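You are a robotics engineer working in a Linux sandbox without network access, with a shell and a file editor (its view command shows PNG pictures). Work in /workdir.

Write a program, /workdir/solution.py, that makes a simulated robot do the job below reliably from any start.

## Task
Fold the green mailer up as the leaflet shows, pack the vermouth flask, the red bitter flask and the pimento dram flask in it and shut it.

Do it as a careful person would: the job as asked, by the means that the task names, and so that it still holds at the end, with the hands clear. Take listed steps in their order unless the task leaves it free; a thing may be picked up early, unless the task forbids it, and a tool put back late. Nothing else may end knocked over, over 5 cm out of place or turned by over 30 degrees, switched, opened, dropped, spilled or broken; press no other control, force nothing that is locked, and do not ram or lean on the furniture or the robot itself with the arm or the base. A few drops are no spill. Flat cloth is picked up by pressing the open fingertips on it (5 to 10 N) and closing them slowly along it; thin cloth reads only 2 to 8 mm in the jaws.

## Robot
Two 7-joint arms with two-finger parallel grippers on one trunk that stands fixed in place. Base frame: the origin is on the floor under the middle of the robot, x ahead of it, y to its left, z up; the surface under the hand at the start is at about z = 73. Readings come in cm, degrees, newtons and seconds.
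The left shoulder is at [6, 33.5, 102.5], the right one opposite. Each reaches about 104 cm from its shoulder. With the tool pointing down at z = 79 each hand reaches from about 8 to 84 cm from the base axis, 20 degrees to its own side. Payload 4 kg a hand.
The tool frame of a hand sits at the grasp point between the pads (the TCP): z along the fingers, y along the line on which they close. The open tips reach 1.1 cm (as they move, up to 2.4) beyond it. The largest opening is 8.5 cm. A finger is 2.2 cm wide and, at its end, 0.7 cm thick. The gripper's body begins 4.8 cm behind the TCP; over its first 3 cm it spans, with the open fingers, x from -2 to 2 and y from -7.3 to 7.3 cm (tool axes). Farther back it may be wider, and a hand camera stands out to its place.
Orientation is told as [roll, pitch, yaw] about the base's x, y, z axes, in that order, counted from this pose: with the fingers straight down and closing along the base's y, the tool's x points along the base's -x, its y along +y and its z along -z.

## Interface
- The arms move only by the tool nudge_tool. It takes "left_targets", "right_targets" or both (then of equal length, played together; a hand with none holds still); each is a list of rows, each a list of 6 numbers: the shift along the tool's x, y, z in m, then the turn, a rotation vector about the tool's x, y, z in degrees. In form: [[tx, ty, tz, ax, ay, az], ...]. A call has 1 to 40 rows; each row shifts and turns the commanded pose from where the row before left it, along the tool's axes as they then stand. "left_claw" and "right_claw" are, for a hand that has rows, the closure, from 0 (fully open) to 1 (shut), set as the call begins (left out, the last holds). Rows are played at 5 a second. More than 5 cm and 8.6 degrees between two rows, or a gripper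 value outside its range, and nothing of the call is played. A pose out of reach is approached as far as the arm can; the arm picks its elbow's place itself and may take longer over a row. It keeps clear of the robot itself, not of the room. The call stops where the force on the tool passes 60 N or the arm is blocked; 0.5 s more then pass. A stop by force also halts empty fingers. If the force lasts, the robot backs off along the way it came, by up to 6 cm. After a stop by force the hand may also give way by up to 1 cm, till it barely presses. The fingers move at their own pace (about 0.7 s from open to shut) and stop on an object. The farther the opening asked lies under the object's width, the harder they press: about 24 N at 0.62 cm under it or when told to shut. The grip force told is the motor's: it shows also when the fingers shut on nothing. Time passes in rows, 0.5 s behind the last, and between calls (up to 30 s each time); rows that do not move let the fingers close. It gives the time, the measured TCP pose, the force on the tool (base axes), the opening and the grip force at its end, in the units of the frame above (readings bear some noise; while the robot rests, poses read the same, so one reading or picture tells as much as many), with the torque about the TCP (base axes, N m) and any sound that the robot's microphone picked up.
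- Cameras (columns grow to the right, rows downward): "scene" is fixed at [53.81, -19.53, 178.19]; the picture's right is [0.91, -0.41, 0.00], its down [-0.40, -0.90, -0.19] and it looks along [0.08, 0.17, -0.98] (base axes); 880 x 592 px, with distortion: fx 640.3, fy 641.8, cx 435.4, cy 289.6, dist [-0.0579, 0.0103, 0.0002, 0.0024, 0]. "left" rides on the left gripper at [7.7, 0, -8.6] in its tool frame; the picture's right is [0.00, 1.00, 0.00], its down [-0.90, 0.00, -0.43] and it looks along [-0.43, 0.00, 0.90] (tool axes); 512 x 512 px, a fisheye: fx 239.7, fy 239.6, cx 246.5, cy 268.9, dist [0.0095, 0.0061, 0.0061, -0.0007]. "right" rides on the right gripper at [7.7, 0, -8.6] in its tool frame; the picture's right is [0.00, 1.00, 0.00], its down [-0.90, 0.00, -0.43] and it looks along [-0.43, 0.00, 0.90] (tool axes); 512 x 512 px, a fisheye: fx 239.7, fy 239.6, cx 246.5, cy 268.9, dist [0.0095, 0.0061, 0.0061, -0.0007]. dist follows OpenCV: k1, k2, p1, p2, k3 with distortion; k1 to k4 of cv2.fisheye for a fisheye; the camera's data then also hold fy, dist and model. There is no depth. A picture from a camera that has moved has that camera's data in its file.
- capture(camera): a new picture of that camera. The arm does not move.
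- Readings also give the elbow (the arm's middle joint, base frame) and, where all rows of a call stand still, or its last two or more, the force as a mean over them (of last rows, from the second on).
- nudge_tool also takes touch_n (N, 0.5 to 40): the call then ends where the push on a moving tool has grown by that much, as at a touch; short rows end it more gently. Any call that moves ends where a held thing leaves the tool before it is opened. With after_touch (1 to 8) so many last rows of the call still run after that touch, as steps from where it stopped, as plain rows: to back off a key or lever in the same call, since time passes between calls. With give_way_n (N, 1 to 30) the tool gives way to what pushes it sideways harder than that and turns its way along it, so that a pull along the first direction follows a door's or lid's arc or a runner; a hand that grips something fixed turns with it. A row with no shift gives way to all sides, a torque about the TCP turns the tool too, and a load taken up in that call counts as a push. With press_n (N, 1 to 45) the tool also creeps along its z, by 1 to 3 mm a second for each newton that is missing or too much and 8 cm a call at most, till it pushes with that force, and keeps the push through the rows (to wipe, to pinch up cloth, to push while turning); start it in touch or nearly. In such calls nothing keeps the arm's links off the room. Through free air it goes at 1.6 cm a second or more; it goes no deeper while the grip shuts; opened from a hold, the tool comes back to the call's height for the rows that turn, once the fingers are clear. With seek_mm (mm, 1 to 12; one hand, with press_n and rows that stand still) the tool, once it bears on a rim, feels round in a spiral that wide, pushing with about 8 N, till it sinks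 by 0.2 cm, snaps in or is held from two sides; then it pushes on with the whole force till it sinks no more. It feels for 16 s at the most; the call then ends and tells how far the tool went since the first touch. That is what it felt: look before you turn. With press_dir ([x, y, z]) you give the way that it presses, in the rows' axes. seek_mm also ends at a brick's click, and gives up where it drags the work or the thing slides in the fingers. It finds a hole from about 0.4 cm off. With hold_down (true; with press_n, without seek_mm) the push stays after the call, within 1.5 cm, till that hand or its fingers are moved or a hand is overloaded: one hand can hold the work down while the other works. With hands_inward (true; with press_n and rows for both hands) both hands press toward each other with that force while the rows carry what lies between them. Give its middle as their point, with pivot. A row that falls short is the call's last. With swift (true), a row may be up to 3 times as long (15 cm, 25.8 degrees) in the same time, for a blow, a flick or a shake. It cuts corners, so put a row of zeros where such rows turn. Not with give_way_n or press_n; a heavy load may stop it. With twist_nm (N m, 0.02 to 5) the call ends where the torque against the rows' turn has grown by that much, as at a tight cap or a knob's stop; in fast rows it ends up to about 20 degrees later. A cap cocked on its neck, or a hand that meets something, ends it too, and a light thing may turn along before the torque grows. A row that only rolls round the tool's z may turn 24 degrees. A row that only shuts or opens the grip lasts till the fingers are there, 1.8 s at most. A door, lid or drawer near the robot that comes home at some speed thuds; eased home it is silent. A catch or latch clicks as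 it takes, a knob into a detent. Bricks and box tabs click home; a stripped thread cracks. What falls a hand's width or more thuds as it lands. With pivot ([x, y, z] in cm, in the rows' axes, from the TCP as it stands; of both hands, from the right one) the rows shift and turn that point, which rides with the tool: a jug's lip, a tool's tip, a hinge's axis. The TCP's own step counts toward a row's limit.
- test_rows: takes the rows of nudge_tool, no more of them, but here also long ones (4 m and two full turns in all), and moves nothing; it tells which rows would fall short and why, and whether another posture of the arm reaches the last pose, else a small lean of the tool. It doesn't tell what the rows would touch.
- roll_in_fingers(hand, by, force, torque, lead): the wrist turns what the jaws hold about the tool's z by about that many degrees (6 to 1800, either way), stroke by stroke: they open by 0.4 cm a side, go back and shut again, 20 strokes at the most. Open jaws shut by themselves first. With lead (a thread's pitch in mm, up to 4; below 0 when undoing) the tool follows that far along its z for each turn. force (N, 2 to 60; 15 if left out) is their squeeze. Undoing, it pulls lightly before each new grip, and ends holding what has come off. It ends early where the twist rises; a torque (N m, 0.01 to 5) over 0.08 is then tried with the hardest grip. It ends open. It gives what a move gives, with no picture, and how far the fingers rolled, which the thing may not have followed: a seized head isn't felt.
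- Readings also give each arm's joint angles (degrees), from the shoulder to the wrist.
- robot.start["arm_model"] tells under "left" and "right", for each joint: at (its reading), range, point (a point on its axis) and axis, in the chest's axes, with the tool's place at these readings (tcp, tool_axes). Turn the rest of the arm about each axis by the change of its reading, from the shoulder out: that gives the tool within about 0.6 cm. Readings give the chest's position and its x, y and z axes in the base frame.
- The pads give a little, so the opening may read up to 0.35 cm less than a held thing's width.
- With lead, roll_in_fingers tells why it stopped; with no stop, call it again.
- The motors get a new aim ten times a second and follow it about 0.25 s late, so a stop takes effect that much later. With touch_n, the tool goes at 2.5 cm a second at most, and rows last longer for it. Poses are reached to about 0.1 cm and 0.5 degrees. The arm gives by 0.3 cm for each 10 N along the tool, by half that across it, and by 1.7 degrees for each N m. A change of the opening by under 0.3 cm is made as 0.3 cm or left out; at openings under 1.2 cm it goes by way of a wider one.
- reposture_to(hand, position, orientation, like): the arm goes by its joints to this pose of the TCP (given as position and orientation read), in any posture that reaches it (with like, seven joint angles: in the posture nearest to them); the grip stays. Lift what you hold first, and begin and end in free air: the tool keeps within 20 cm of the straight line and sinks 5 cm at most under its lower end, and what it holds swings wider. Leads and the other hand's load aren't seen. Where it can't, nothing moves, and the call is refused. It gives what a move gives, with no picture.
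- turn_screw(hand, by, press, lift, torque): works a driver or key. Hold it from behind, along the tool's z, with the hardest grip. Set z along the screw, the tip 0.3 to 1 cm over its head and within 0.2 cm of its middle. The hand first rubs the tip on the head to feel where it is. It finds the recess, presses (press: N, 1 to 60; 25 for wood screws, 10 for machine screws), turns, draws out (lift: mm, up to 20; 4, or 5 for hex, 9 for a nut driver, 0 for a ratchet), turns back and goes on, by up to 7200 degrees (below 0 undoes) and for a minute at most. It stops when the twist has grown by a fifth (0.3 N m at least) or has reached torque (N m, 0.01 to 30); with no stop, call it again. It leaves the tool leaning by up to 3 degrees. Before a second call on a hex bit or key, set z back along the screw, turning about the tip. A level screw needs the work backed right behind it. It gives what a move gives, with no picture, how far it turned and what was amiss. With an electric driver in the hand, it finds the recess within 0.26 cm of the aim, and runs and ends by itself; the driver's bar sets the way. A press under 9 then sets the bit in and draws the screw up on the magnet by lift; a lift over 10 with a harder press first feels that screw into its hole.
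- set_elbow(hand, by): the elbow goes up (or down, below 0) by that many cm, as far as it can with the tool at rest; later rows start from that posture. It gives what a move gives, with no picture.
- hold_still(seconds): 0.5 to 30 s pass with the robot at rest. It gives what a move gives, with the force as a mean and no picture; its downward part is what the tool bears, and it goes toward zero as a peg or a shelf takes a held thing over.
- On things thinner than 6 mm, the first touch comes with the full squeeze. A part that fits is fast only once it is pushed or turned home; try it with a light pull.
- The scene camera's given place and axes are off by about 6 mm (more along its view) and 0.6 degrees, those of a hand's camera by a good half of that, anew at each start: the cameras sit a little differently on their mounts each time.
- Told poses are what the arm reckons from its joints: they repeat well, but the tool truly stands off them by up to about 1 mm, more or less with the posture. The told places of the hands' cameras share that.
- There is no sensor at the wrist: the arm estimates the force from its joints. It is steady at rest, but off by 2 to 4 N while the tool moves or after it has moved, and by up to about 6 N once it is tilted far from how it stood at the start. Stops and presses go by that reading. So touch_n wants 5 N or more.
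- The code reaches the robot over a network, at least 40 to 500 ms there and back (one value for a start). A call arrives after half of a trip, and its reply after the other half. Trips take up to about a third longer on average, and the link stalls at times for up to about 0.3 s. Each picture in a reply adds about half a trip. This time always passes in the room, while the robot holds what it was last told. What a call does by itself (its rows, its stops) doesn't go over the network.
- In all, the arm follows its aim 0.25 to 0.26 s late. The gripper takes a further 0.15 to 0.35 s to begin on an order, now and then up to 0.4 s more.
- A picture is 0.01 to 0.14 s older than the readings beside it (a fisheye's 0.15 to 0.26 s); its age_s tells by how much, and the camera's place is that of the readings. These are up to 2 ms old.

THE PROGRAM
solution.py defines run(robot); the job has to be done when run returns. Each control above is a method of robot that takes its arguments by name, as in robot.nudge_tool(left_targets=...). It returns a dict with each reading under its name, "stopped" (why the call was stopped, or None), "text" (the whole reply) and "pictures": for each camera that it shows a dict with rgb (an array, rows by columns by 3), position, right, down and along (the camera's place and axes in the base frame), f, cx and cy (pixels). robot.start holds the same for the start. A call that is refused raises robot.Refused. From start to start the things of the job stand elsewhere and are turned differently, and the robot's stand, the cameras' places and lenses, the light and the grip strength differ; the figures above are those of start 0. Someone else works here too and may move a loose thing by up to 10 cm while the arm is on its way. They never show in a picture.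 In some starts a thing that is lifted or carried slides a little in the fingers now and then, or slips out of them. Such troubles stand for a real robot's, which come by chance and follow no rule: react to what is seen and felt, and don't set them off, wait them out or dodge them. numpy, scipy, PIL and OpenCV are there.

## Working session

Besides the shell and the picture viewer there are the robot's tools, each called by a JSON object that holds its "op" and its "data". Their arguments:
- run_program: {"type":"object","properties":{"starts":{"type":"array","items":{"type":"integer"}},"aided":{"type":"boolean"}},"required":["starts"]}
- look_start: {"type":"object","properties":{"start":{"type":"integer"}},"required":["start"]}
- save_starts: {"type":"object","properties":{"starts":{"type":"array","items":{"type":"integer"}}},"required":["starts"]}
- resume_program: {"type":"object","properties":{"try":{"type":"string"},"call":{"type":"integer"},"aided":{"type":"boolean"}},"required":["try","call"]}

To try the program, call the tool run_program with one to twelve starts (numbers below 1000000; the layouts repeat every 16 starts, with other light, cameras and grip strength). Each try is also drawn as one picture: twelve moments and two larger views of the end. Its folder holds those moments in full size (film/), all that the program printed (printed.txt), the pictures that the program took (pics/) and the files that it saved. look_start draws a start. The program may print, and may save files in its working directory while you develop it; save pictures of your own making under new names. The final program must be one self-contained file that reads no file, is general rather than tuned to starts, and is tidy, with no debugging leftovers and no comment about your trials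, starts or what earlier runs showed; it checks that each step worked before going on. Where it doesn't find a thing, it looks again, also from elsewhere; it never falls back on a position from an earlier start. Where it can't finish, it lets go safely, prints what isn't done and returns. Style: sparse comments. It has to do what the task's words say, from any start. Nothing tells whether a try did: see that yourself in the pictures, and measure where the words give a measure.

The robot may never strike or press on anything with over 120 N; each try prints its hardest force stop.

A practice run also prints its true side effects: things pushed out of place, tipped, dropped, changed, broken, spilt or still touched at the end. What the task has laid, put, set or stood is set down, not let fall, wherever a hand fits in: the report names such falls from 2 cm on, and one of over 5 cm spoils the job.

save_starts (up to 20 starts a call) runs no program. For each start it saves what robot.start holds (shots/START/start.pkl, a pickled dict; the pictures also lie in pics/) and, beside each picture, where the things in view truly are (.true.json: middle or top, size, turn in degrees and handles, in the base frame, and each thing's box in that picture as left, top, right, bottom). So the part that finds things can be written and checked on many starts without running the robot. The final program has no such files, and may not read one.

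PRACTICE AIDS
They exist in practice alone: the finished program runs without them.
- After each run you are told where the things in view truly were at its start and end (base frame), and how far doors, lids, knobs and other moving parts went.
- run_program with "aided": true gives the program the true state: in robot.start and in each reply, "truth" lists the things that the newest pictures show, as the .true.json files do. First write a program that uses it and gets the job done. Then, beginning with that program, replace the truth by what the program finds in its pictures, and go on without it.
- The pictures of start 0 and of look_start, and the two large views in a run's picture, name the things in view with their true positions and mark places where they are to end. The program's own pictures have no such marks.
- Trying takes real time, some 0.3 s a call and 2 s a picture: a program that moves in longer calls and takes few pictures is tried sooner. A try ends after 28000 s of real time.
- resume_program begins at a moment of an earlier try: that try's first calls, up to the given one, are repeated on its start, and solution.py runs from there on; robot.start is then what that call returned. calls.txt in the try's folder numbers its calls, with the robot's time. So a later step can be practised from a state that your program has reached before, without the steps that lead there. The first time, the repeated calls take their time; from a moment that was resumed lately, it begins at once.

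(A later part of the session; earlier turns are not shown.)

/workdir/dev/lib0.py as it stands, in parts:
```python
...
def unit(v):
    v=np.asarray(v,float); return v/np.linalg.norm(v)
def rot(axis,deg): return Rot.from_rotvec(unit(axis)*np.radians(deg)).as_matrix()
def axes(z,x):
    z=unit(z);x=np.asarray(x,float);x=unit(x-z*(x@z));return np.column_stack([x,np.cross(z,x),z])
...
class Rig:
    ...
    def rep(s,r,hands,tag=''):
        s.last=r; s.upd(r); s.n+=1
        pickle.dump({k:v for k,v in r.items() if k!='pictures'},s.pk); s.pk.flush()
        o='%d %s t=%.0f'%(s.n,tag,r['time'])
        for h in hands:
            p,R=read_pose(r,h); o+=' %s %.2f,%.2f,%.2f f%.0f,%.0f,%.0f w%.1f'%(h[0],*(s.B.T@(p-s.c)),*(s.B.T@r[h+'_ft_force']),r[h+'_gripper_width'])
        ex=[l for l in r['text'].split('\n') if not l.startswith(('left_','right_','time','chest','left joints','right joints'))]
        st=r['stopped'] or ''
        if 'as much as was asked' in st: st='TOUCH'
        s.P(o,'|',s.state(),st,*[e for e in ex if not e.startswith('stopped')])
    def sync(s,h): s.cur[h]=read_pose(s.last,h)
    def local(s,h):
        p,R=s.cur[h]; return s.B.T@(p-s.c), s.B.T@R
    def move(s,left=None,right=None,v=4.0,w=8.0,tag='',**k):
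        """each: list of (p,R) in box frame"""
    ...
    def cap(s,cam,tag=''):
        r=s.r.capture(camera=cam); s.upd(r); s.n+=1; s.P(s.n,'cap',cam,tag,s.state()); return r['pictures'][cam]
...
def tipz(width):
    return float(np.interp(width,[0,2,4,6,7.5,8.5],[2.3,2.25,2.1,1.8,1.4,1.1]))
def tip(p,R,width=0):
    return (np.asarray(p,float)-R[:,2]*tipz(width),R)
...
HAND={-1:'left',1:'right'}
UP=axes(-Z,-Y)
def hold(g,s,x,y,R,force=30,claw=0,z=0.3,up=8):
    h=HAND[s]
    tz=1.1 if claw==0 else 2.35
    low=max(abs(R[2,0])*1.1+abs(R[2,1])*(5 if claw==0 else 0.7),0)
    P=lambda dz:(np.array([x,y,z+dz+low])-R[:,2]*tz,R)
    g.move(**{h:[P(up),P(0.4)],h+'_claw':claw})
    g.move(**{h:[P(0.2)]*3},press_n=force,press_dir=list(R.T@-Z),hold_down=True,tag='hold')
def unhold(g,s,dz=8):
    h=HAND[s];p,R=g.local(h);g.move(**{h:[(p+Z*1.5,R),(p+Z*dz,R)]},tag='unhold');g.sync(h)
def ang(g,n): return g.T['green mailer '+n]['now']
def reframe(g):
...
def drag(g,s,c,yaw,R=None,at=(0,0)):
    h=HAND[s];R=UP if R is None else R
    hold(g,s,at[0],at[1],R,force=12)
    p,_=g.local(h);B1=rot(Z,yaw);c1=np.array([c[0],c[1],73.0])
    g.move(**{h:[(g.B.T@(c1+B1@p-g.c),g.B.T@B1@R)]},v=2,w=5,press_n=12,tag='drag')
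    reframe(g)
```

{"op": "run_program", "data": {"starts": [1,7,11], "aided": true}}

```text
start 1: the program ran to its end; ended at 33 s after 22 calls; force stops 0; side effects: none; picture: runs/011_start1/film.png
truly, at the start (base frame, cm): green mailer middle [42.6, 16.0, 73.1], turned -94.0 degrees; vermouth flask middle [31.9, -9.3, 74.1], turned 152.0 degrees; green mailer inside top [43.0, 16.0, 73.3], turned -94.0 degrees; red bitter flask middle [57.6, -3.6, 74.1], turned 110.0 degrees; pimento dram flask middle [56.7, -16.8, 74.1], turned 165.0 degrees; green mailer right inner wall middle [41.4, -2.7, 73.1], turned to 0.0 degrees (shut 90.0, open 0.0); green mailer right wall top middle [41.6, 0.4, 73.1], turned to 0.0 degrees (shut 90.0, open 0.0); green mailer right back ear middle [50.3, 3.4, 73.1], turned to 0.0 degrees (shut 90.0, open 0.0); green mailer right lid wing middle [59.1, 4.2, 73.1], turned to 0.0 degrees (shut 90.0, open 0.0); green mailer right outer wall middle [41.8, 3.5, 73.1], turned to -0.0 degrees (shut 90.0, open 0.0); green mailer left outer wall middle [43.4, 28.6, 73.1], turned to -0.0 degrees (shut 90.0, open 0.0); green mailer left wall top middle [43.5, 31.7, 73.1], turned to 0.0 degrees (shut 90.0, open 0.0); green mailer left back ear middle [51.8, 27.6, 73.1], turned to 0.0 degrees (shut 90.0, open 0.0); green mailer left inner wall middle [43.7, 34.7, 73.1], turned to 0.0 degrees (shut 90.0, open 0.0); green mailer left front ear middle [34.8, 28.6, 73.1], turned to -0.0 degrees (shut 90.0, open 0.0); green mailer back wall middle [51.2, 15.5, 73.1], turned to -0.0 degrees (shut 90.0, open 0.0)
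truly, at the end (base frame, cm): green mailer middle [42.6, 15.6, 73.2], turned -92.0 degrees; vermouth flask middle [31.9, -9.3, 74.1], turned 152.0 degrees; green mailer inside top [43.0, 15.5, 73.3], turned -92.0 degrees; red bitter flask middle [57.6, -3.6, 74.1], turned 110.0 degrees; pimento dram flask middle [56.7, -16.8, 74.1], turned 165.0 degrees; green mailer back wall middle [51.3, 15.2, 73.2], turned to 0.0 degrees (shut 90.0, open 0.0); green mailer front wall middle [34.0, 15.9, 73.2], turned to 0.8 degrees (shut 90.0, open 0.0); green mailer right outer wall middle [42.2, 3.0, 73.2], turned to 0.3 degrees (shut 90.0, open 0.0); green mailer right back ear middle [50.7, 3.1, 73.2], turned to 0.1 degrees (shut 90.0, open 0.0); green mailer left outer wall middle [43.1, 28.1, 73.2], turned to 0.0 degrees (shut 90.0, open 0.0); green mailer left back ear middle [51.6, 27.3, 73.2], turned to 0.1 degrees (shut 90.0, open 0.0); green mailer lid middle [59.8, 14.9, 73.2], turned to -0.0 degrees (shut 90.0, open 0.0); green mailer right wall top middle [42.0, -0.1, 73.2], turned to -0.0 degrees (shut 90.0, open 0.0); green mailer right front ear middle [33.7, 3.8, 73.2], turned to 0.0 degrees (shut 90.0, open 0.0); green mailer left wall top middle [43.2, 31.2, 73.2], turned to 0.0 degrees (shut 90.0, open 0.0); green mailer left front ear middle [34.6, 28.0, 73.2], turned to 0.0 degrees (shut 90.0, open 0.0)
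truly, parts that move: green mailer right inner wall turns from 90 (shut) to 0 (open) degrees: 0 at the start, 0 to 0 on the way, 0 at the end; green mailer right wall top turns from 90 (shut) to 0 (open) degrees: 0 at the start, 0 to 0 on the way, -0 at the end; green mailer right back ear turns from 90 (shut) to 0 (open) degrees: 0 at the start, 0 to 0.1 on the way, 0.1 at the end; green mailer right lid wing turns from 90 (shut) to 0 (open) degrees: 0 at the start, 0 to 0 on the way, 0 at the end; green mailer right outer wall turns from 90 (shut) to 0 (open) degrees: -0 at the start, -0 to 0.4 on the way, 0.3 at the end; green mailer left outer wall turns from 90 (shut) to 0 (open) degrees: -0 at the start, -0 to 0.1 on the way, 0 at the end; green mailer left wall top turns from 90 (shut) to 0 (open) degrees: 0 at the start, 0 to 0 on the way, 0 at the end; green mailer left back ear turns from 90 (shut) to 0 (open) degrees: 0 at the start, 0 to 0.1 on the way, 0.1 at the end

start 7: the program ran to its end; ended at 35 s after 22 calls; force stops 0; side effects: none; picture: runs/011_start7/film.png
truly, at the start (base frame, cm): green mailer middle [41.5, 22.2, 73.1], turned -82.0 degrees; vermouth flask middle [27.0, -9.0, 74.1], turned -82.0 degrees; green mailer inside top [41.8, 22.2, 73.3], turned -82.0 degrees; red bitter flask middle [36.1, -23.9, 74.1], turned -45.0 degrees; pimento dram flask middle [49.4, -8.9, 74.1], turned -17.0 degrees; green mailer left back ear middle [48.1, 35.4, 73.1], turned to 0.0 degrees (shut 90.0, open 0.0); green mailer back wall middle [50.0, 23.4, 73.1], turned to -0.0 degrees (shut 90.0, open 0.0); green mailer left outer wall middle [39.6, 34.6, 73.1], turned to -0.0 degrees (shut 90.0, open 0.0); green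 mailer right inner wall middle [44.2, 3.6, 73.1], turned to 0.0 degrees (shut 90.0, open 0.0); green mailer left wall top middle [39.2, 37.7, 73.1], turned to 0.0 degrees (shut 90.0, open 0.0); green mailer left lid wing middle [57.0, 35.3, 73.1], turned to 0.0 degrees (shut 90.0, open 0.0); green mailer lid middle [58.4, 24.6, 73.1], turned to -0.0 degrees (shut 90.0, open 0.0); green mailer right wall top middle [43.7, 6.6, 73.1], turned to 0.0 degrees (shut 90.0, open 0.0); green mailer left inner wall middle [38.7, 40.7, 73.1], turned to 0.0 degrees (shut 90.0, open 0.0); green mailer left front ear middle [31.3, 32.9, 73.1], turned to -0.0 degrees (shut 90.0, open 0.0); green mailer front wall middle [32.9, 20.9, 73.1], turned to 0.0 degrees (shut 90.0, open 0.0)
truly, at the end (base frame, cm): green mailer middle [42.8, 17.3, 73.1], turned -86.0 degrees; vermouth flask middle [27.0, -9.0, 74.1], turned -82.0 degrees; green mailer inside top [43.2, 17.4, 73.3], turned -86.0 degrees; pimento dram flask middle [49.4, -8.9, 74.1], turned -17.0 degrees; green mailer back wall middle [51.4, 17.9, 73.2], turned to 0.0 degrees (shut 90.0, open 0.0); green mailer right outer wall middle [43.6, 4.8, 73.2], turned to 0.1 degrees (shut 90.0, open 0.0); green mailer front wall middle [34.2, 16.8, 73.2], turned to 0.8 degrees (shut 90.0, open 0.0); green mailer right back ear middle [52.1, 5.8, 73.2], turned to 0.1 degrees (shut 90.0, open 0.0); green mailer right wall top middle [43.8, 1.7, 73.2], turned to -0.0 degrees (shut 90.0, open 0.0); green mailer right front ear middle [35.1, 4.7, 73.2], turned to 0.1 degrees (shut 90.0, open 0.0); green mailer lid middle [59.9, 18.5, 73.2], turned to -0.0 degrees (shut 90.0, open 0.0); green mailer left outer wall middle [41.9, 29.9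, 73.2], turned to 0.4 degrees (shut 90.0, open 0.0); green mailer left back ear middle [50.5, 30.0, 73.2], turned to 0.2 degrees (shut 90.0, open 0.0); green mailer left front ear middle [33.5, 28.9, 73.2], turned to 0.1 degrees (shut 90.0, open 0.0); green mailer right inner wall middle [44.0, -1.3, 73.2], turned to -0.0 degrees (shut 90.0, open 0.0); green mailer right lid wing middle [60.7, 7.8, 73.2], turned to 0.0 degrees (shut 90.0, open 0.0)
truly, parts that move: green mailer left back ear turns from 90 (shut) to 0 (open) degrees: 0 at the start, 0 to 0.2 on the way, 0.2 at the end; green mailer back wall turns from 90 (shut) to 0 (open) degrees: -0 at the start, -0 to -0 on the way, 0 at the end; green mailer left outer wall turns from 90 (shut) to 0 (open) degrees: -0 at the start, -0 to 0.4 on the way, 0.4 at the end; green mailer right inner wall turns from 90 (shut) to 0 (open) degrees: 0 at the start, 0 to 0 on the way, -0 at the end; green mailer left wall top turns from 90 (shut) to 0 (open) degrees: 0 at the start, 0 to 0 on the way, 0 at the end; green mailer left lid wing turns from 90 (shut) to 0 (open) degrees: 0 at the start, 0 to 0 on the way, 0 at the end; green mailer lid turns from 90 (shut) to 0 (open) degrees: -0 at the start, -0.1 to -0 on the way, -0 at the end; green mailer right wall top turns from 90 (shut) to 0 (open) degrees: 0 at the start, 0 to 0 on the way, -0 at the end

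start 11: the program ran to its end; ended at 36 s after 22 calls; force stops 0; side effects: none; picture: runs/011_start11/film.png
truly, at the start (base frame, cm): green mailer middle [47.1, 15.0, 73.2], turned -89.0 degrees; vermouth flask middle [33.7, -3.2, 74.1], turned -114.0 degrees; green mailer inside top [47.5, 15.0, 73.3], turned -89.0 degrees; red bitter flask middle [33.7, -14.1, 74.1], turned 62.0 degrees; pimento dram flask middle [51.3, -11.5, 74.1], turned -7.0 degrees; green mailer left outer wall middle [46.8, 27.6, 73.2], turned to 0.0 degrees (shut 90.0, open 0.0); green mailer left wall top middle [46.7, 30.6, 73.2], turned to -0.0 degrees (shut 90.0, open 0.0); green mailer left back ear middle [55.3, 27.2, 73.2], turned to -0.0 degrees (shut 90.0, open 0.0); green mailer left inner wall middle [46.7, 33.7, 73.2], turned to 0.0 degrees (shut 90.0, open 0.0); green mailer left front ear middle [38.3, 26.9, 73.2], turned to -0.0 degrees (shut 90.0, open 0.0); green mailer back wall middle [55.8, 15.2, 73.2], turned to -0.1 degrees (shut 90.0, open 0.0); green mailer front wall middle [38.5, 14.8, 73.2], turned to -0.0 degrees (shut 90.0, open 0.0); green mailer left lid wing middle [64.1, 26.1, 73.1], turned to 0.0 degrees (shut 90.0, open 0.0); green mailer lid middle [64.2, 15.3, 73.1], turned to 0.0 degrees (shut 90.0, open 0.0); green mailer right inner wall middle [47.5, -3.7, 73.2], turned to 0.0 degrees (shut 90.0, open 0.0); green mailer right wall top middle [47.4, -0.7, 73.2], turned to -0.0 degrees (shut 90.0, open 0.0)
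truly, at the end (base frame, cm): green mailer middle [43.3, 15.2, 73.1], turned -90.0 degrees; vermouth flask middle [33.7, -3.2, 74.1], turned -114.0 degrees; green mailer inside top [43.7, 15.2, 73.3], turned -90.0 degrees; red bitter flask middle [33.7, -14.1, 74.1], turned 62.0 degrees; pimento dram flask middle [51.3, -11.5, 74.1], turned -7.0 degrees; green mailer back wall middle [52.0, 15.2, 73.2], turned to 0.0 degrees (shut 90.0, open 0.0); green mailer front wall middle [34.7, 15.2, 73.2], turned to 1.1 degrees (shut 90.0, open 0.0); green mailer right outer wall middle [43.4, 2.6, 73.2], turned to 0.2 degrees (shut 90.0, open 0.0); green mailer left outer wall middle [43.3, 27.8, 73.2], turned to 0.1 degrees (shut 90.0, open 0.0); green mailer right back ear middle [51.9, 3.1, 73.2], turned to 0.2 degrees (shut 90.0, open 0.0); green mailer left back ear middle [51.8, 27.3, 73.2], turned to 0.1 degrees (shut 90.0, open 0.0); green mailer lid middle [60.5, 15.3, 73.2], turned to -0.0 degrees (shut 90.0, open 0.0); green mailer right wall top middle [43.4, -0.5, 73.2], turned to 0.0 degrees (shut 90.0, open 0.0); green mailer right front ear middle [34.8, 3.1, 73.2], turned to 0.1 degrees (shut 90.0, open 0.0); green mailer left front ear middle [34.8, 27.3, 73.2], turned to 0.0 degrees (shut 90.0, open 0.0); green mailer left wall top middle [43.3, 30.9, 73.2], turned to -0.0 degrees (shut 90.0, open 0.0)
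truly, parts that move: green mailer left outer wall turns from 90 (shut) to 0 (open) degrees: 0 at the start, 0 to 0.1 on the way, 0.1 at the end; green mailer left wall top turns from 90 (shut) to 0 (open) degrees: -0 at the start, -0 to -0 on the way, -0 at the end; green mailer left back ear turns from 90 (shut) to 0 (open) degrees: -0 at the start, -0 to 0.1 on the way, 0.1 at the end; green mailer left inner wall turns from 90 (shut) to 0 (open) degrees: 0 at the start, 0 to 0 on the way, 0 at the end; green mailer left front ear turns from 90 (shut) to 0 (open) degrees: -0 at the start, -0 to -0 on the way, 0 at the end; green mailer back wall turns from 90 (shut) to 0 (open) degrees: -0.1 at the start, -0.1 to 0 on the way, 0 at the end; green mailer front wall turns from 90 (shut) to 0 (open) degrees: -0 at the start, -0 to 1.1 on the way, 1.1 at the end; green mailer left lid wing turns from 90 (shut) to 0 (open) degrees: 0 at the start, 0 to 0 on the way, 0 at the end
```

```bash
cd /workdir; for d in $(ls -d runs/* | tail -3); do echo $d; cut -c1-150 $d/log.txt; done
```

```text
runs/011_start1
1 cap scene  box 42.6,16.0,73.1 -94 t0 
2  t=2 l -15.97,-9.98,24.26 f-0,3,1 w8.5 | box 0.0,0.0,0.1 -94 t0  
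3  t=5 r 0.01,2.96,1.79 f-1,-1,2 w8.5 |  
4 hold t=6 r -0.05,3.05,1.39 f1,-0,11 w8.5 |  
5 drag t=7 r 0.47,2.71,1.36 f-4,3,9 w8.6 | box 0.3,-0.3,0.1 -93 t0  
6 hold t=9 r 0.11,2.98,1.31 f3,-2,33 w8.6 | box 0.0,0.0,0.1 -93 t0  
7  t=12 l 0.03,-13.13,1.67 f-1,0,-2 w8.5 |  
8 pen t=14 l 0.02,-12.54,1.09 f-1,-1,3 w8.5 |  
9 press t=15 l -0.10,-12.20,1.10 f-1,-17,7 w8.5 | box -0.0,0.3,0.1 -93 t0  
10 lift t=16 l -0.18,-11.71,1.75 f-2,-18,-3 w8.5 | box -0.1,0.7,0.1 -93 t0 F=7 
11 lift t=18 l -0.05,-10.60,3.04 f-3,-9,-6 w8.5 | box -0.1,1.0,0.1 -93 t0  
12 lift t=20 l -0.08,-10.25,3.69 f1,-20,-11 w8.5 |  
13 off t=21 l 0.02,-11.22,4.10 f-0,2,0 w8.5 |  
14 cap left  
15 down t=22 l 0.10,-12.22,1.44 f-1,1,1 w8.5 |  
16 pen2 t=24 l 0.03,-11.39,1.44 f1,-7,-0 w8.5 | F=1 
17 lift2 t=26 l 0.04,-11.12,2.45 f-2,-5,-6 w8.5 | F=1 
18 lift2 t=27 l 0.03,-10.93,3.20 f-0,-8,-8 w8.5 | F=1 
19 lift2 t=29 l -0.03,-10.54,3.89 f3,-16,-12 w8.5 | F=1 
20 off t=31 l 0.07,-12.59,12.35 f1,2,-1 w8.5 | F=1 
21 unhold t=32 r 0.53,2.75,6.01 f-1,0,-2 w8.5 | box 0.1,0.3,0.2 -92 t0 F=1 stopped in row 3 (right hand): the held thing left the tool; the commanded 
22 cap scene  F=1
runs/011_start11
1 cap scene  box 47.1,15.0,73.2 -89 t0 
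2  t=2 l -16.03,-9.95,24.23 f2,-3,0 w8.5 | box 0.0,0.0,0.2 -89 t0  
3  t=5 r -0.02,2.96,1.80 f2,2,1 w8.5 |  
4 hold t=7 r -0.06,2.96,1.35 f4,-2,11 w8.6 | box 0.0,0.0,0.1 -89 t0  
5 drag t=8 r -0.19,-1.68,1.31 f1,2,9 w8.6 | box -0.3,-3.8,0.1 -90 t0  
6 hold t=9 r -0.04,2.01,1.25 f7,-2,34 w8.6 | box 0.1,-0.1,0.1 -90 t0  
7  t=13 l 0.04,-13.07,1.62 f-1,-3,0 w8.5 | box -0.0,-0.1,0.1 -90 t0  
8 pen t=14 l 0.06,-12.61,1.16 f1,-9,2 w8.5 |  
9 press t=16 l -0.04,-11.84,1.12 f0,-25,4 w8.5 | box -0.1,0.7,0.1 -90 t0  
10 lift t=18 l 0.04,-11.15,1.77 f2,-22,-7 w8.5 | box -0.2,1.0,0.1 -90 t0 F=1 
11 lift t=19 l -0.16,-10.57,2.66 f2,-26,-12 w8.5 | box -0.5,1.3,0.1 -90 t0 F=1 
12 lift t=21 l -0.18,-10.28,3.56 f3,-32,-17 w8.5 | box -0.6,1.5,0.1 -90 t0 F=1 
13 off t=22 l 0.01,-10.73,4.33 f0,-1,0 w8.5 | box -0.4,1.1,0.1 -91 t0 F=1 
14 cap left  F=1
15 down t=24 l 0.28,-11.33,3.04 f-5,-3,28 w8.5 | F=1 
16 pen2 t=26 l 0.31,-10.68,3.25 f-5,-14,30 w8.5 | F=1 
17 lift2 t=28 l 0.24,-10.60,3.59 f-1,-13,14 w8.5 | F=1 
18 lift2 t=29 l 0.23,-10.07,4.09 f1,-11,7 w8.5 | F=1 
19 lift2 t=31 l 0.14,-9.57,4.46 f1,-9,-2 w8.5 | F=1 
20 off t=34 l 0.17,-11.88,12.65 f1,-2,2 w8.5 | F=1 
21 unhold t=35 r 0.29,1.77,6.17 f2,0,1 w8.5 | box 0.0,0.0,0.1 -90 t0 F=1 
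22 cap scene  F=1
runs/011_start7
1 cap scene  box 41.5,22.2,73.1 -82 t0 
2  t=2 l -15.93,-10.04,24.31 f-0,-1,1 w8.5 | box 0.0,0.0,0.1 -82 t0  
3  t=6 r 0.01,3.04,1.74 f0,0,1 w8.5 |  
4 hold t=7 r -0.07,3.08,1.36 f3,-1,9 w8.6 |  
5 drag t=8 r 7.08,2.64,1.25 f-5,-2,11 w8.7 | box 4.8,-0.1,0.1 -84 t0  
6 hold t=10 r 2.04,2.86,1.18 f2,-8,36 w8.7 | box 0.0,0.0,0.1 -84 t0  
7  t=13 l -2.52,-13.28,2.87 f-1,-0,-0 w0.0 | box 0.0,0.1,0.1 -84 t0  
8 pen t=14 l -2.57,-12.81,2.40 f-1,-5,7 w0.0 |  
9 press t=16 l -2.64,-12.18,2.42 f-2,-15,10 w0.0 | box 0.0,0.2,0.1 -84 t0  
10 lift t=17 l -2.81,-11.37,2.92 f-3,-15,-1 w0.0 | box -0.1,1.0,0.1 -86 t0 F=4 
11 lift t=19 l -2.59,-8.27,4.41 f-1,-8,-4 w0.0 | box -0.1,1.0,0.1 -87 t0 F=1 
12 lift t=20 l -2.64,-7.58,5.01 f1,-18,-9 w0.0 | F=1 
13 off t=22 l -2.61,-8.87,5.32 f-2,-7,0 w0.0 | F=1 
14 cap left  F=1
15 down t=24 l -2.48,-12.41,2.65 f-1,-0,-0 w0.0 | F=1 
16 pen2 t=25 l -2.47,-11.31,2.62 f-1,-3,-1 w0.0 | F=1 
17 lift2 t=27 l -2.43,-10.88,3.78 f-1,-1,-0 w0.0 | F=1 
18 lift2 t=29 l -2.49,-10.50,4.62 f-1,-1,0 w0.0 | F=1 
19 lift2 t=31 l -2.50,-9.77,5.43 f-1,-1,-0 w0.0 | F=1 
20 off t=33 l -2.49,-12.49,13.44 f-0,-1,-1 w0.0 | box -0.1,1.0,0.1 -86 t0 F=1 
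21 unhold t=35 r 2.59,2.88,6.05 f-0,1,1 w8.5 | box 0.2,0.7,0.1 -86 t0 F=1 stopped in row 3 (right hand): the held thing left the tool; the commanded p
22 cap scene  F=1
```

```bash
cd /workdir
python3 - <<'E'
s=open('/workdir/dev/lib0.py').read()
s=s.replace("""def unhold(g,s,dz=8):
    h=HAND[s];p,R=g.local(h);g.move(**{h:[(p+Z*1.5,R),(p+Z*dz,R)]},tag='unhold');g.sync(h)""","""def unhold(g,s,dz=8,d=None):
    h=HAND[s];p,R=g.local(h);d=Z*dz if d is None else np.asarray(d,float)
    g.move(**{h:[(p+Z*1.0,R)]},tag='unhold');g.sync(h)
    g.move(**{h:[(p+d,R)]},tag='unhold');g.sync(h)""")
s=s.replace("if 'as much as was asked' in st: st='TOUCH'","if 'as much as was asked' in st: st='TOUCH'\n        if 'held thing left' in st: st='LEFT'")
s=s.replace("hold(g,s,at[0],at[1],R,force=12)","hold(g,s,at[0],at[1],R,force=20)").replace("press_n=12,tag='drag'","press_n=20,tag='drag'")
open('/workdir/dev/lib0.py','w').write(s)
E
cat > dev/g2.py <<'E'
def pair(a,b,width,lean=0):
    y=unit(np.asarray(b,float)-a);z=rot(X,lean)@-Z;z=unit(z-y*(z@y));R=np.column_stack([np.cross(y,z),y,z])
    if R[1,0]>0: R=R@np.diag([-1,-1,1.])
    return ((np.asarray(a,float)+b)/2-z*tipz(width)+R[:,0]*1.1,R)
def ratchet(g,L,first,top,pen,xc=-5.4,width=5.0):
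    h=(width+0.7)/2;y0=-11.4+L
    def Q(x,z,p):
        return np.array([x,y0-math.sqrt(L*L-max(z,0)**2)+p,z])
    def P(za,pa,zb,pb,ze):
        a=Q(xc-h,ze,pa);b=Q(xc+h,ze,pb);a[2]=za;b[2]=zb
        return pair(a,b,width)
    g.move(left=[P(6,-.7,6,-.7,0),P(.4,-.7,.4,-.7,0)],left_claw=1-width/8.5)
    g.move(left=[P(-.08,-.5,-.08,-.5,0)]*2+[P(-.08,0,-.08,-.4,0),P(-.08,pen,-.08,-.35,0),P(-.08,pen,-.08,-.35,0)],tag='penA')
    g.move(left=[P(z,pen,-.03,-.35,z) for z in np.linspace(0,first,5)[1:]],tag='liftA')
    g.move(left=[P(first,pen,0,0,first),P(first,pen,0,pen,first),P(first,pen/2,0,pen+.1,first),P(first,-.3,0,pen+.1,first)],tag='swap')
    a0=np.degrees(np.arcsin(first/L))
    for a1 in (top/3,top*2/3,top):
        rows=[]
        for a in np.linspace(a0,a1,6)[1:]:
            ze=L*np.sin(np.radians(a));lap=np.interp(a,[25,45],[first,max(first,1.3)])
            rows.append(P(ze-lap,np.interp(a,[15,30],[-.3,pen]),ze-lap,pen+np.interp(a,[20,45],[.1,-.1]),ze))
        g.move(left=rows,tag='liftB');a0=a1
    return P
def back_over(g):
    R=rot(Y,-55)@axes(-Z,X)
    def T(r,a,x=-6,d=None):
        if d is None: d=np.interp(a,[0,60,90,180],[2.7,2,1.0,1.05])
        a=np.radians(a)
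        return (np.array([x,5.9+r*np.cos(a)+d*np.sin(a),0.15+r*np.sin(a)-d*np.cos(a)])-R[:,2]*2.35,R)
    p,_=T(18,13,x=-11)
    g.move(left=[(p+Z*14-X*8,R),(p-X*2+Z*1,R),(p,R)],left_claw=1)
    g.move(left=[T(18,13)],v=1.5,tag='under')
    for a0,a1 in ((13,40),(40,70),(70,105),(105,135)):
        g.move(left=[T(18,a) for a in np.linspace(a0,a1,6)],tag='over')
    g.cap('scene')
    unhold(g,1,d=[12,0,4])
    g.move(left=[T(18,a) for a in np.linspace(135,158,5)],tag='over')
    g.move(left=[T(r,a) for r,a in ((12,161),(8,166),(4.3,172),(4.3,177),(4.3,179),(4.3,179),(4.3,179))],v=1.5,tag='press')
    g.cap('scene')
    g.move(left=[T(4.3,170),T(8,163),T(12,160),T(18,155)],v=2,tag='ease')
    g.move(left=[T(18,a) for a in np.linspace(155,70,12)],tag='rel')
    p,_=g.local('left');g.move(left=[(p-X*12,R)],tag='out')
def front_over(g):
    L=5.5
    def T(a,r=3.8,x=-5,tilt=20,d=0.15):
        R=rot(Y,-tilt)@UP;a=np.radians(a)
        q=np.array([x,-5.9-r*np.cos(a)-d*np.sin(a),0.15+r*np.sin(a)-d*np.cos(a)])
        return (q-R@np.array([-1.1,0,2.35]),R)
    def push(a):
        if a<=90:
            p,R=T(a,r=5.4);return p-Z*np.interp(a,[15,56,90],[1.0,1.2,1.6]),R
        p,R=T(a,r=3.8);return p+Z*np.interp(a,[90,130],[0,0.25]),R
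    p,R=push(15)
    g.move(left=[(p-Y*1.5,R)],left_claw=1)
    a0=15
    for am in (45,90,130,178):
        g.move(left=[push(a) for a in np.linspace(a0,am,int((am-a0)/8)+2)]+[push(am)],tag='to %d'%am)
        a0=am
    g.move(left=[push(a) for a in np.linspace(176,70,10)],tag='rel')
    p,R=g.local('left');g.move(left=[(p+Z*9,R)],tag='up')
CAMUP=axes(-Z,-X)
def run(robot):
    g=Rig(robot);g.cap('scene');reframe(g)
    g.move(left=[tip([-16,-10,22],UP)])
    hold(g,1,-4,8.6,rot(Y,35)@CAMUP,claw=1,force=35);reframe(g)
    P=ratchet(g,17.3,1.2,50,0.35)
    g.cap('scene')
    g.move(left=[P(17.3*np.sin(a)-1.3,0.2,17.3*np.sin(a)-1.3,0.2,17.3*np.sin(a)) for a in np.radians([45,40,35,30,25,20,15,10])]+[P(2,-3,2,-3,0),P(16,-3,16,-3,0)],tag='rel')
    unhold(g,1,16);g.cap('scene');reframe(g)
    hold(g,1,8,-3,rot(Y,58)@CAMUP,claw=1,up=14);reframe(g)
    back_over(g)
    g.cap('scene');reframe(g)
    g.move(left=[tip([-20,-12,24],UP)])
    hold(g,1,-2,2,rot(Y,35)@UP,claw=1,up=14,force=35);reframe(g)
    ratchet(g,5.5,0.6,48,0.4)
    p,R=g.local('left');g.move(left=[(p-Y*3,R)],tag='off')
    front_over(g)
    unhold(g,1,14)
    g.cap('scene')
E
cat dev/lib0.py dev/g2.py > solution.py
```

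```text
(no output)
```

{"op": "run_program", "data": {"starts": [1], "aided": true}}

```text
start 1: the program ran to its end; ended at 104 s after 55 calls; force stops 0; side effects: none; picture: runs/012_start1/film.png
truly, at the start (base frame, cm): green mailer middle [42.6, 16.0, 73.1], turned -94.0 degrees; vermouth flask middle [31.9, -9.3, 74.1], turned 152.0 degrees; green mailer inside top [43.0, 16.0, 73.3], turned -94.0 degrees; red bitter flask middle [57.6, -3.6, 74.1], turned 110.0 degrees; pimento dram flask middle [56.7, -16.8, 74.1], turned 165.0 degrees; green mailer right inner wall middle [41.4, -2.7, 73.1], turned to 0.0 degrees (shut 90.0, open 0.0); green mailer right wall top middle [41.6, 0.4, 73.1], turned to 0.0 degrees (shut 90.0, open 0.0); green mailer right back ear middle [50.3, 3.4, 73.1], turned to 0.0 degrees (shut 90.0, open 0.0); green mailer right lid wing middle [59.1, 4.2, 73.1], turned to 0.0 degrees (shut 90.0, open 0.0); green mailer right outer wall middle [41.8, 3.5, 73.1], turned to -0.0 degrees (shut 90.0, open 0.0); green mailer left outer wall middle [43.4, 28.6, 73.1], turned to -0.0 degrees (shut 90.0, open 0.0); green mailer left wall top middle [43.5, 31.7, 73.1], turned to 0.0 degrees (shut 90.0, open 0.0); green mailer left back ear middle [51.8, 27.6, 73.1], turned to 0.0 degrees (shut 90.0, open 0.0); green mailer left inner wall middle [43.7, 34.7, 73.1], turned to 0.0 degrees (shut 90.0, open 0.0); green mailer left front ear middle [34.8, 28.6, 73.1], turned to -0.0 degrees (shut 90.0, open 0.0); green mailer back wall middle [51.2, 15.5, 73.1], turned to -0.0 degrees (shut 90.0, open 0.0)
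truly, at the end (base frame, cm): green mailer middle [56.7, 20.9, 73.1], turned -99.0 degrees; vermouth flask middle [31.9, -9.3, 74.1], turned 152.0 degrees; green mailer inside top [57.1, 20.8, 73.3], turned -99.0 degrees; red bitter flask middle [58.1, -3.6, 74.1], turned 108.0 degrees; pimento dram flask middle [56.7, -16.8, 74.1], turned 165.0 degrees; green mailer right lid wing middle [59.6, 9.6, 83.8], turned to 0.6 degrees (shut 90.0, open 0.0); green mailer tuck flap middle [57.9, 20.7, 91.0], turned to 0.6 degrees (shut 90.0, open 0.0); green mailer lid middle [61.4, 20.1, 83.7], turned to 39.7 degrees (shut 90.0, open 0.0); green mailer left lid wing middle [63.1, 30.7, 83.8], turned to -0.6 degrees (shut 90.0, open 0.0); green mailer right outer wall middle [54.7, 8.4, 73.2], turned to 0.4 degrees (shut 90.0, open 0.0); green mailer right front ear middle [46.4, 10.3, 73.2], turned to 0.8 degrees (shut 90.0, open 0.0); green mailer front wall middle [48.2, 22.3, 73.2], turned to 0.8 degrees (shut 90.0, open 0.0); green mailer left front ear middle [50.3, 34.2, 73.2], turned to 0.5 degrees (shut 90.0, open 0.0); green mailer right back ear middle [61.3, 7.9, 75.7], turned to -0.5 degrees (shut 90.0, open 0.0); green mailer right wall top middle [54.2, 5.4, 73.2], turned to 0.0 degrees (shut 90.0, open 0.0); green mailer right inner wall middle [53.7, 2.4, 73.2], turned to 0.1 degrees (shut 90.0, open 0.0)
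truly, parts that move: green mailer right inner wall turns from 90 (shut) to 0 (open) degrees: 0 at the start, 0 to 0.1 on the way, 0.1 at the end; green mailer right wall top turns from 90 (shut) to 0 (open) degrees: 0 at the start, 0 to 0 on the way, 0 at the end; green mailer right back ear turns from 90 (shut) to 0 (open) degrees: 0 at the start, -7.9 to 0 on the way, -0.5 at the end; green mailer right lid wing turns from 90 (shut) to 0 (open) degrees: 0 at the start, 0 to 0.6 on the way, 0.6 at the end; green mailer right outer wall turns from 90 (shut) to 0 (open) degrees: -0 at the start, -0.5 to 3.6 on the way, 0.4 at the end; green mailer left outer wall turns from 90 (shut) to 0 (open) degrees: -0 at the start, -0 to 3.7 on the way, 0 at the end; green mailer left wall top turns from 90 (shut) to 0 (open) degrees: 0 at the start, 0 to 0.1 on the way, 0.1 at the end; green mailer left back ear turns from 90 (shut) to 0 (open) degrees: 0 at the start, -1.1 to 0.2 on the way, -1.1 at the end
```

```bash
cd /workdir; for d in $(ls -d runs/* | tail -1); do echo $d; cut -c1-130 $d/log.txt; done
```

```text
runs/012_start1
1 cap scene  box 42.6,16.0,73.1 -94 t0 
2  t=2 l -15.97,-9.98,24.26 f-0,3,1 w8.5 | box 0.0,0.0,0.1 -94 t0  
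3  t=6 r -2.66,8.61,3.28 f-1,2,-0 w0.0 |  
4 hold t=7 r -2.72,8.73,2.88 f7,-3,23 w0.0 | box -0.1,-0.0,0.2 -94 t0  
5  t=9 l -5.32,-13.34,2.33 f2,1,0 w5.0 | box -0.0,0.1,0.2 -94 t0  
6 penA t=11 l -5.49,-12.78,2.08 f-0,-4,8 w5.1 | box -0.1,0.1,0.2 -94 t0  
7 liftA t=13 l -5.01,-12.66,2.64 f-0,2,5 w5.0 |  
8 swap t=14 l -4.83,-12.60,2.66 f-1,-3,3 w5.0 | box -0.1,0.2,0.2 -94 t0  
9 liftB t=16 l -5.29,-12.17,5.65 f1,-5,-1 w5.0 | box -0.2,0.4,1.3 -93 t11 F=3 B=11 lo=2 
10 liftB t=18 l -5.45,-10.04,10.24 f-0,-13,7 w5.0 | box -0.3,1.0,2.8 -94 t26 F=7 B=26 lo=3 
11 liftB t=19 l -5.36,-6.38,14.07 f0,-5,2 w5.0 | box -0.2,2.2,4.4 -94 t46 F=8 B=45 lo=4 ro=4 
12 cap scene  F=8 B=45 lo=4 ro=4
13 rel t=23 l -5.38,-15.57,17.92 f1,1,0 w5.0 | box -0.2,0.7,1.9 -94 t17 F=1 B=17 lo=3 
14 unhold t=24 r -2.85,9.08,2.87 f1,3,19 w0.0 | F=1 B=17 lo=2 
15 unhold t=26 r -2.50,8.45,17.32 f-2,1,1 w0.0 | box 0.0,-0.1,0.2 -94 t0 F=1 B=16 lo=1 
16 cap scene  box 0.0,-0.1,0.3 -94 t1 F=1 B=16 lo=1
17  t=29 r 10.05,-2.95,2.89 f-1,2,1 w0.0 | box 0.0,0.0,0.1 -94 t0 F=1 B=16 lo=1 ro=1 
18 hold t=30 r 10.08,-2.98,2.46 f4,1,26 w0.0 | F=1 B=16 lo=1 ro=1 
19  t=35 l -12.90,23.99,3.06 f-3,2,-1 w0.0 | F=1 B=16 ro=1 
20 under t=36 l -8.95,24.58,3.62 f-15,11,1 w0.0 | box 0.2,0.3,0.1 -96 t0 F=1 B=17 L=1 ro=1 lw=2 
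21 over t=38 l -7.93,21.08,11.44 f-1,2,-3 w0.0 | box 0.3,0.5,0.2 -98 t0 F=1 B=37 L=6 ro=1 lw=-1 
22 over t=40 l -7.90,13.50,17.95 f-2,4,-2 w0.0 | F=1 B=67 L=10 ro=1 lw=-1 
23 over t=43 l -7.93,2.23,19.20 f-4,3,-0 w0.0 | box 0.3,0.5,0.1 -97 t0 F=1 B=103 L=9 T=1 ro=1 lw=-1 
24 over t=45 l -7.90,-6.13,15.00 f-1,4,2 w0.0 | F=1 B=132 L=8 T=1 lw=-1 
25 cap scene  F=1 B=132 L=8 T=1 lw=-1
26 unhold t=46 r 10.03,-3.04,2.48 f1,-0,10 w0.0 | box 0.2,0.5,0.1 -97 t0 F=1 B=132 L=8 T=1 lw=-1 
27 unhold t=48 r 22.03,-3.05,6.17 f-2,1,-1 w0.0 | box 0.5,0.3,0.3 -97 t1 L=7 T=1 lw=-1 
28 over t=49 l -7.94,-10.39,9.25 f-3,3,1 w0.0 | box 0.4,-0.2,0.9 -95 t7 F=6 L=26 T=1 rbe=-3 lw=-1 
29 press t=53 l -7.95,1.60,3.15 f-4,0,13 w0.0 | box 3.0,7.0,0.2 -117 t0 L=56 T=-13 rbe=-8 lw=-1 
30 cap scene  L=56 T=-13 rbe=-8 lw=-1
31 ease t=56 l -7.96,-9.98,10.14 f-2,2,-2 w0.0 | box 3.0,7.1,0.1 -116 t0 F=1 B=84 L=28 T=1 rbe=-1 
32 rel t=59 l -8.00,13.53,17.97 f-3,0,-0 w0.0 | L=28 T=1 lbe=-1 rbe=-1 lw=-1 
33 out t=62 l -19.85,13.60,17.99 f-3,2,-1 w0.0 | lbe=-1 rbe=-1 lw=-1 
34 cap scene  lbe=-1 rbe=-1 lw=-1
35  t=66 l -19.91,-11.97,26.45 f-2,1,-0 w0.0 | box 0.0,0.0,0.1 -116 t0 F=1 B=84 L=28 T=1 rbe=-1 lw=-1 
36  t=69 r -0.75,2.04,3.09 f-2,0,0 w0.0 | box -10.3,2.6,0.1 -98 t0 B=76 L=42 T=1 rfe=1 rw=1 
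37 hold t=70 r -0.89,2.07,2.42 f5,-1,20 w0.0 | box -10.6,2.7,0.1 -98 t0 B=76 L=40 T=1 rfe=1 rw=1 
38  t=74 l -5.48,-13.22,2.47 f1,2,0 w5.0 | box -0.1,-0.0,0.1 -98 t0 B=76 L=40 rfe=1 rw=1 
39 penA t=75 l -5.66,-12.66,2.11 f0,-2,2 w5.0 | box -0.1,0.1,0.1 -98 t0 B=76 L=40 rfe=1 rw=1 
40 liftA t=78 l -5.35,-12.52,2.39 f-1,3,3 w5.0 | box -0.1,0.2,0.1 -99 t0 F=1 B=76 L=40 rfe=1 rw=1 
41 swap t=79 l -5.14,-12.61,2.40 f-2,-1,4 w5.0 | F=1 B=76 L=40 rfe=1 rw=1 
42 liftB t=81 l -5.30,-12.20,2.95 f1,2,-0 w5.0 | box -0.1,0.3,0.1 -99 t0 F=1 B=76 L=40 rfe=1 rw=1 
43 liftB t=82 l -5.49,-11.36,4.09 f0,0,-2 w5.0 | F=1 B=76 L=40 rfe=1 rw=1 
44 liftB t=84 l -5.46,-10.38,4.76 f-0,1,-0 w5.0 | F=1 B=76 L=40 rfe=1 rw=1 
45 off t=85 l -5.52,-13.42,4.81 f-0,5,-0 w5.0 | F=1 B=76 L=40 rfe=1 rw=1 
46  t=87 l -5.90,-13.82,2.68 f-1,2,1 w0.0 | F=1 B=76 L=40 rfe=1 rw=1 
47 to 45 t=89 l -5.86,-11.04,4.96 f-2,1,-2 w0.0 | F=1 B=76 L=40 rfe=1 rw=1 
48 to 90 t=92 l -5.83,-7.16,6.27 f-3,0,-2 w0.0 | F=1 B=76 rfe=1 rw=1 
49 to 130 t=94 l -5.86,-4.78,5.75 f-3,-1,-0 w0.0 | box -0.2,0.4,0.1 -99 t0 F=1 L=40 rfe=1 lw=-1 rw=1 
50 to 178 t=96 l -5.89,-3.23,2.99 f0,1,2 w0.0 | F=1 B=76 rfe=1 rw=1 
51 rel t=99 l -5.87,-9.03,6.17 f0,2,-3 w0.0 | F=1 B=76 L=40 rfe=1 rw=1 
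52 up t=101 l -5.87,-9.05,15.20 f-1,1,-1 w0.0 | F=1 B=76 L=40 T=1 rfe=1 lw=-1 rw=1 
53 unhold t=102 r 8.78,-3.44,2.41 f1,1,17 w0.0 | F=1 B=76 L=40 T=1 rfe=1 lw=-1 rw=1 
54 unhold t=103 r 9.15,-3.72,15.08 f-1,1,-0 w0.0 | box -0.0,0.2,0.1 -99 t0 F=1 L=40 T=1 rfe=1 lw=-1 rw=1 
55 cap scene  F=1 L=40 T=1 rfe=1 lw=-1 rw=1
```

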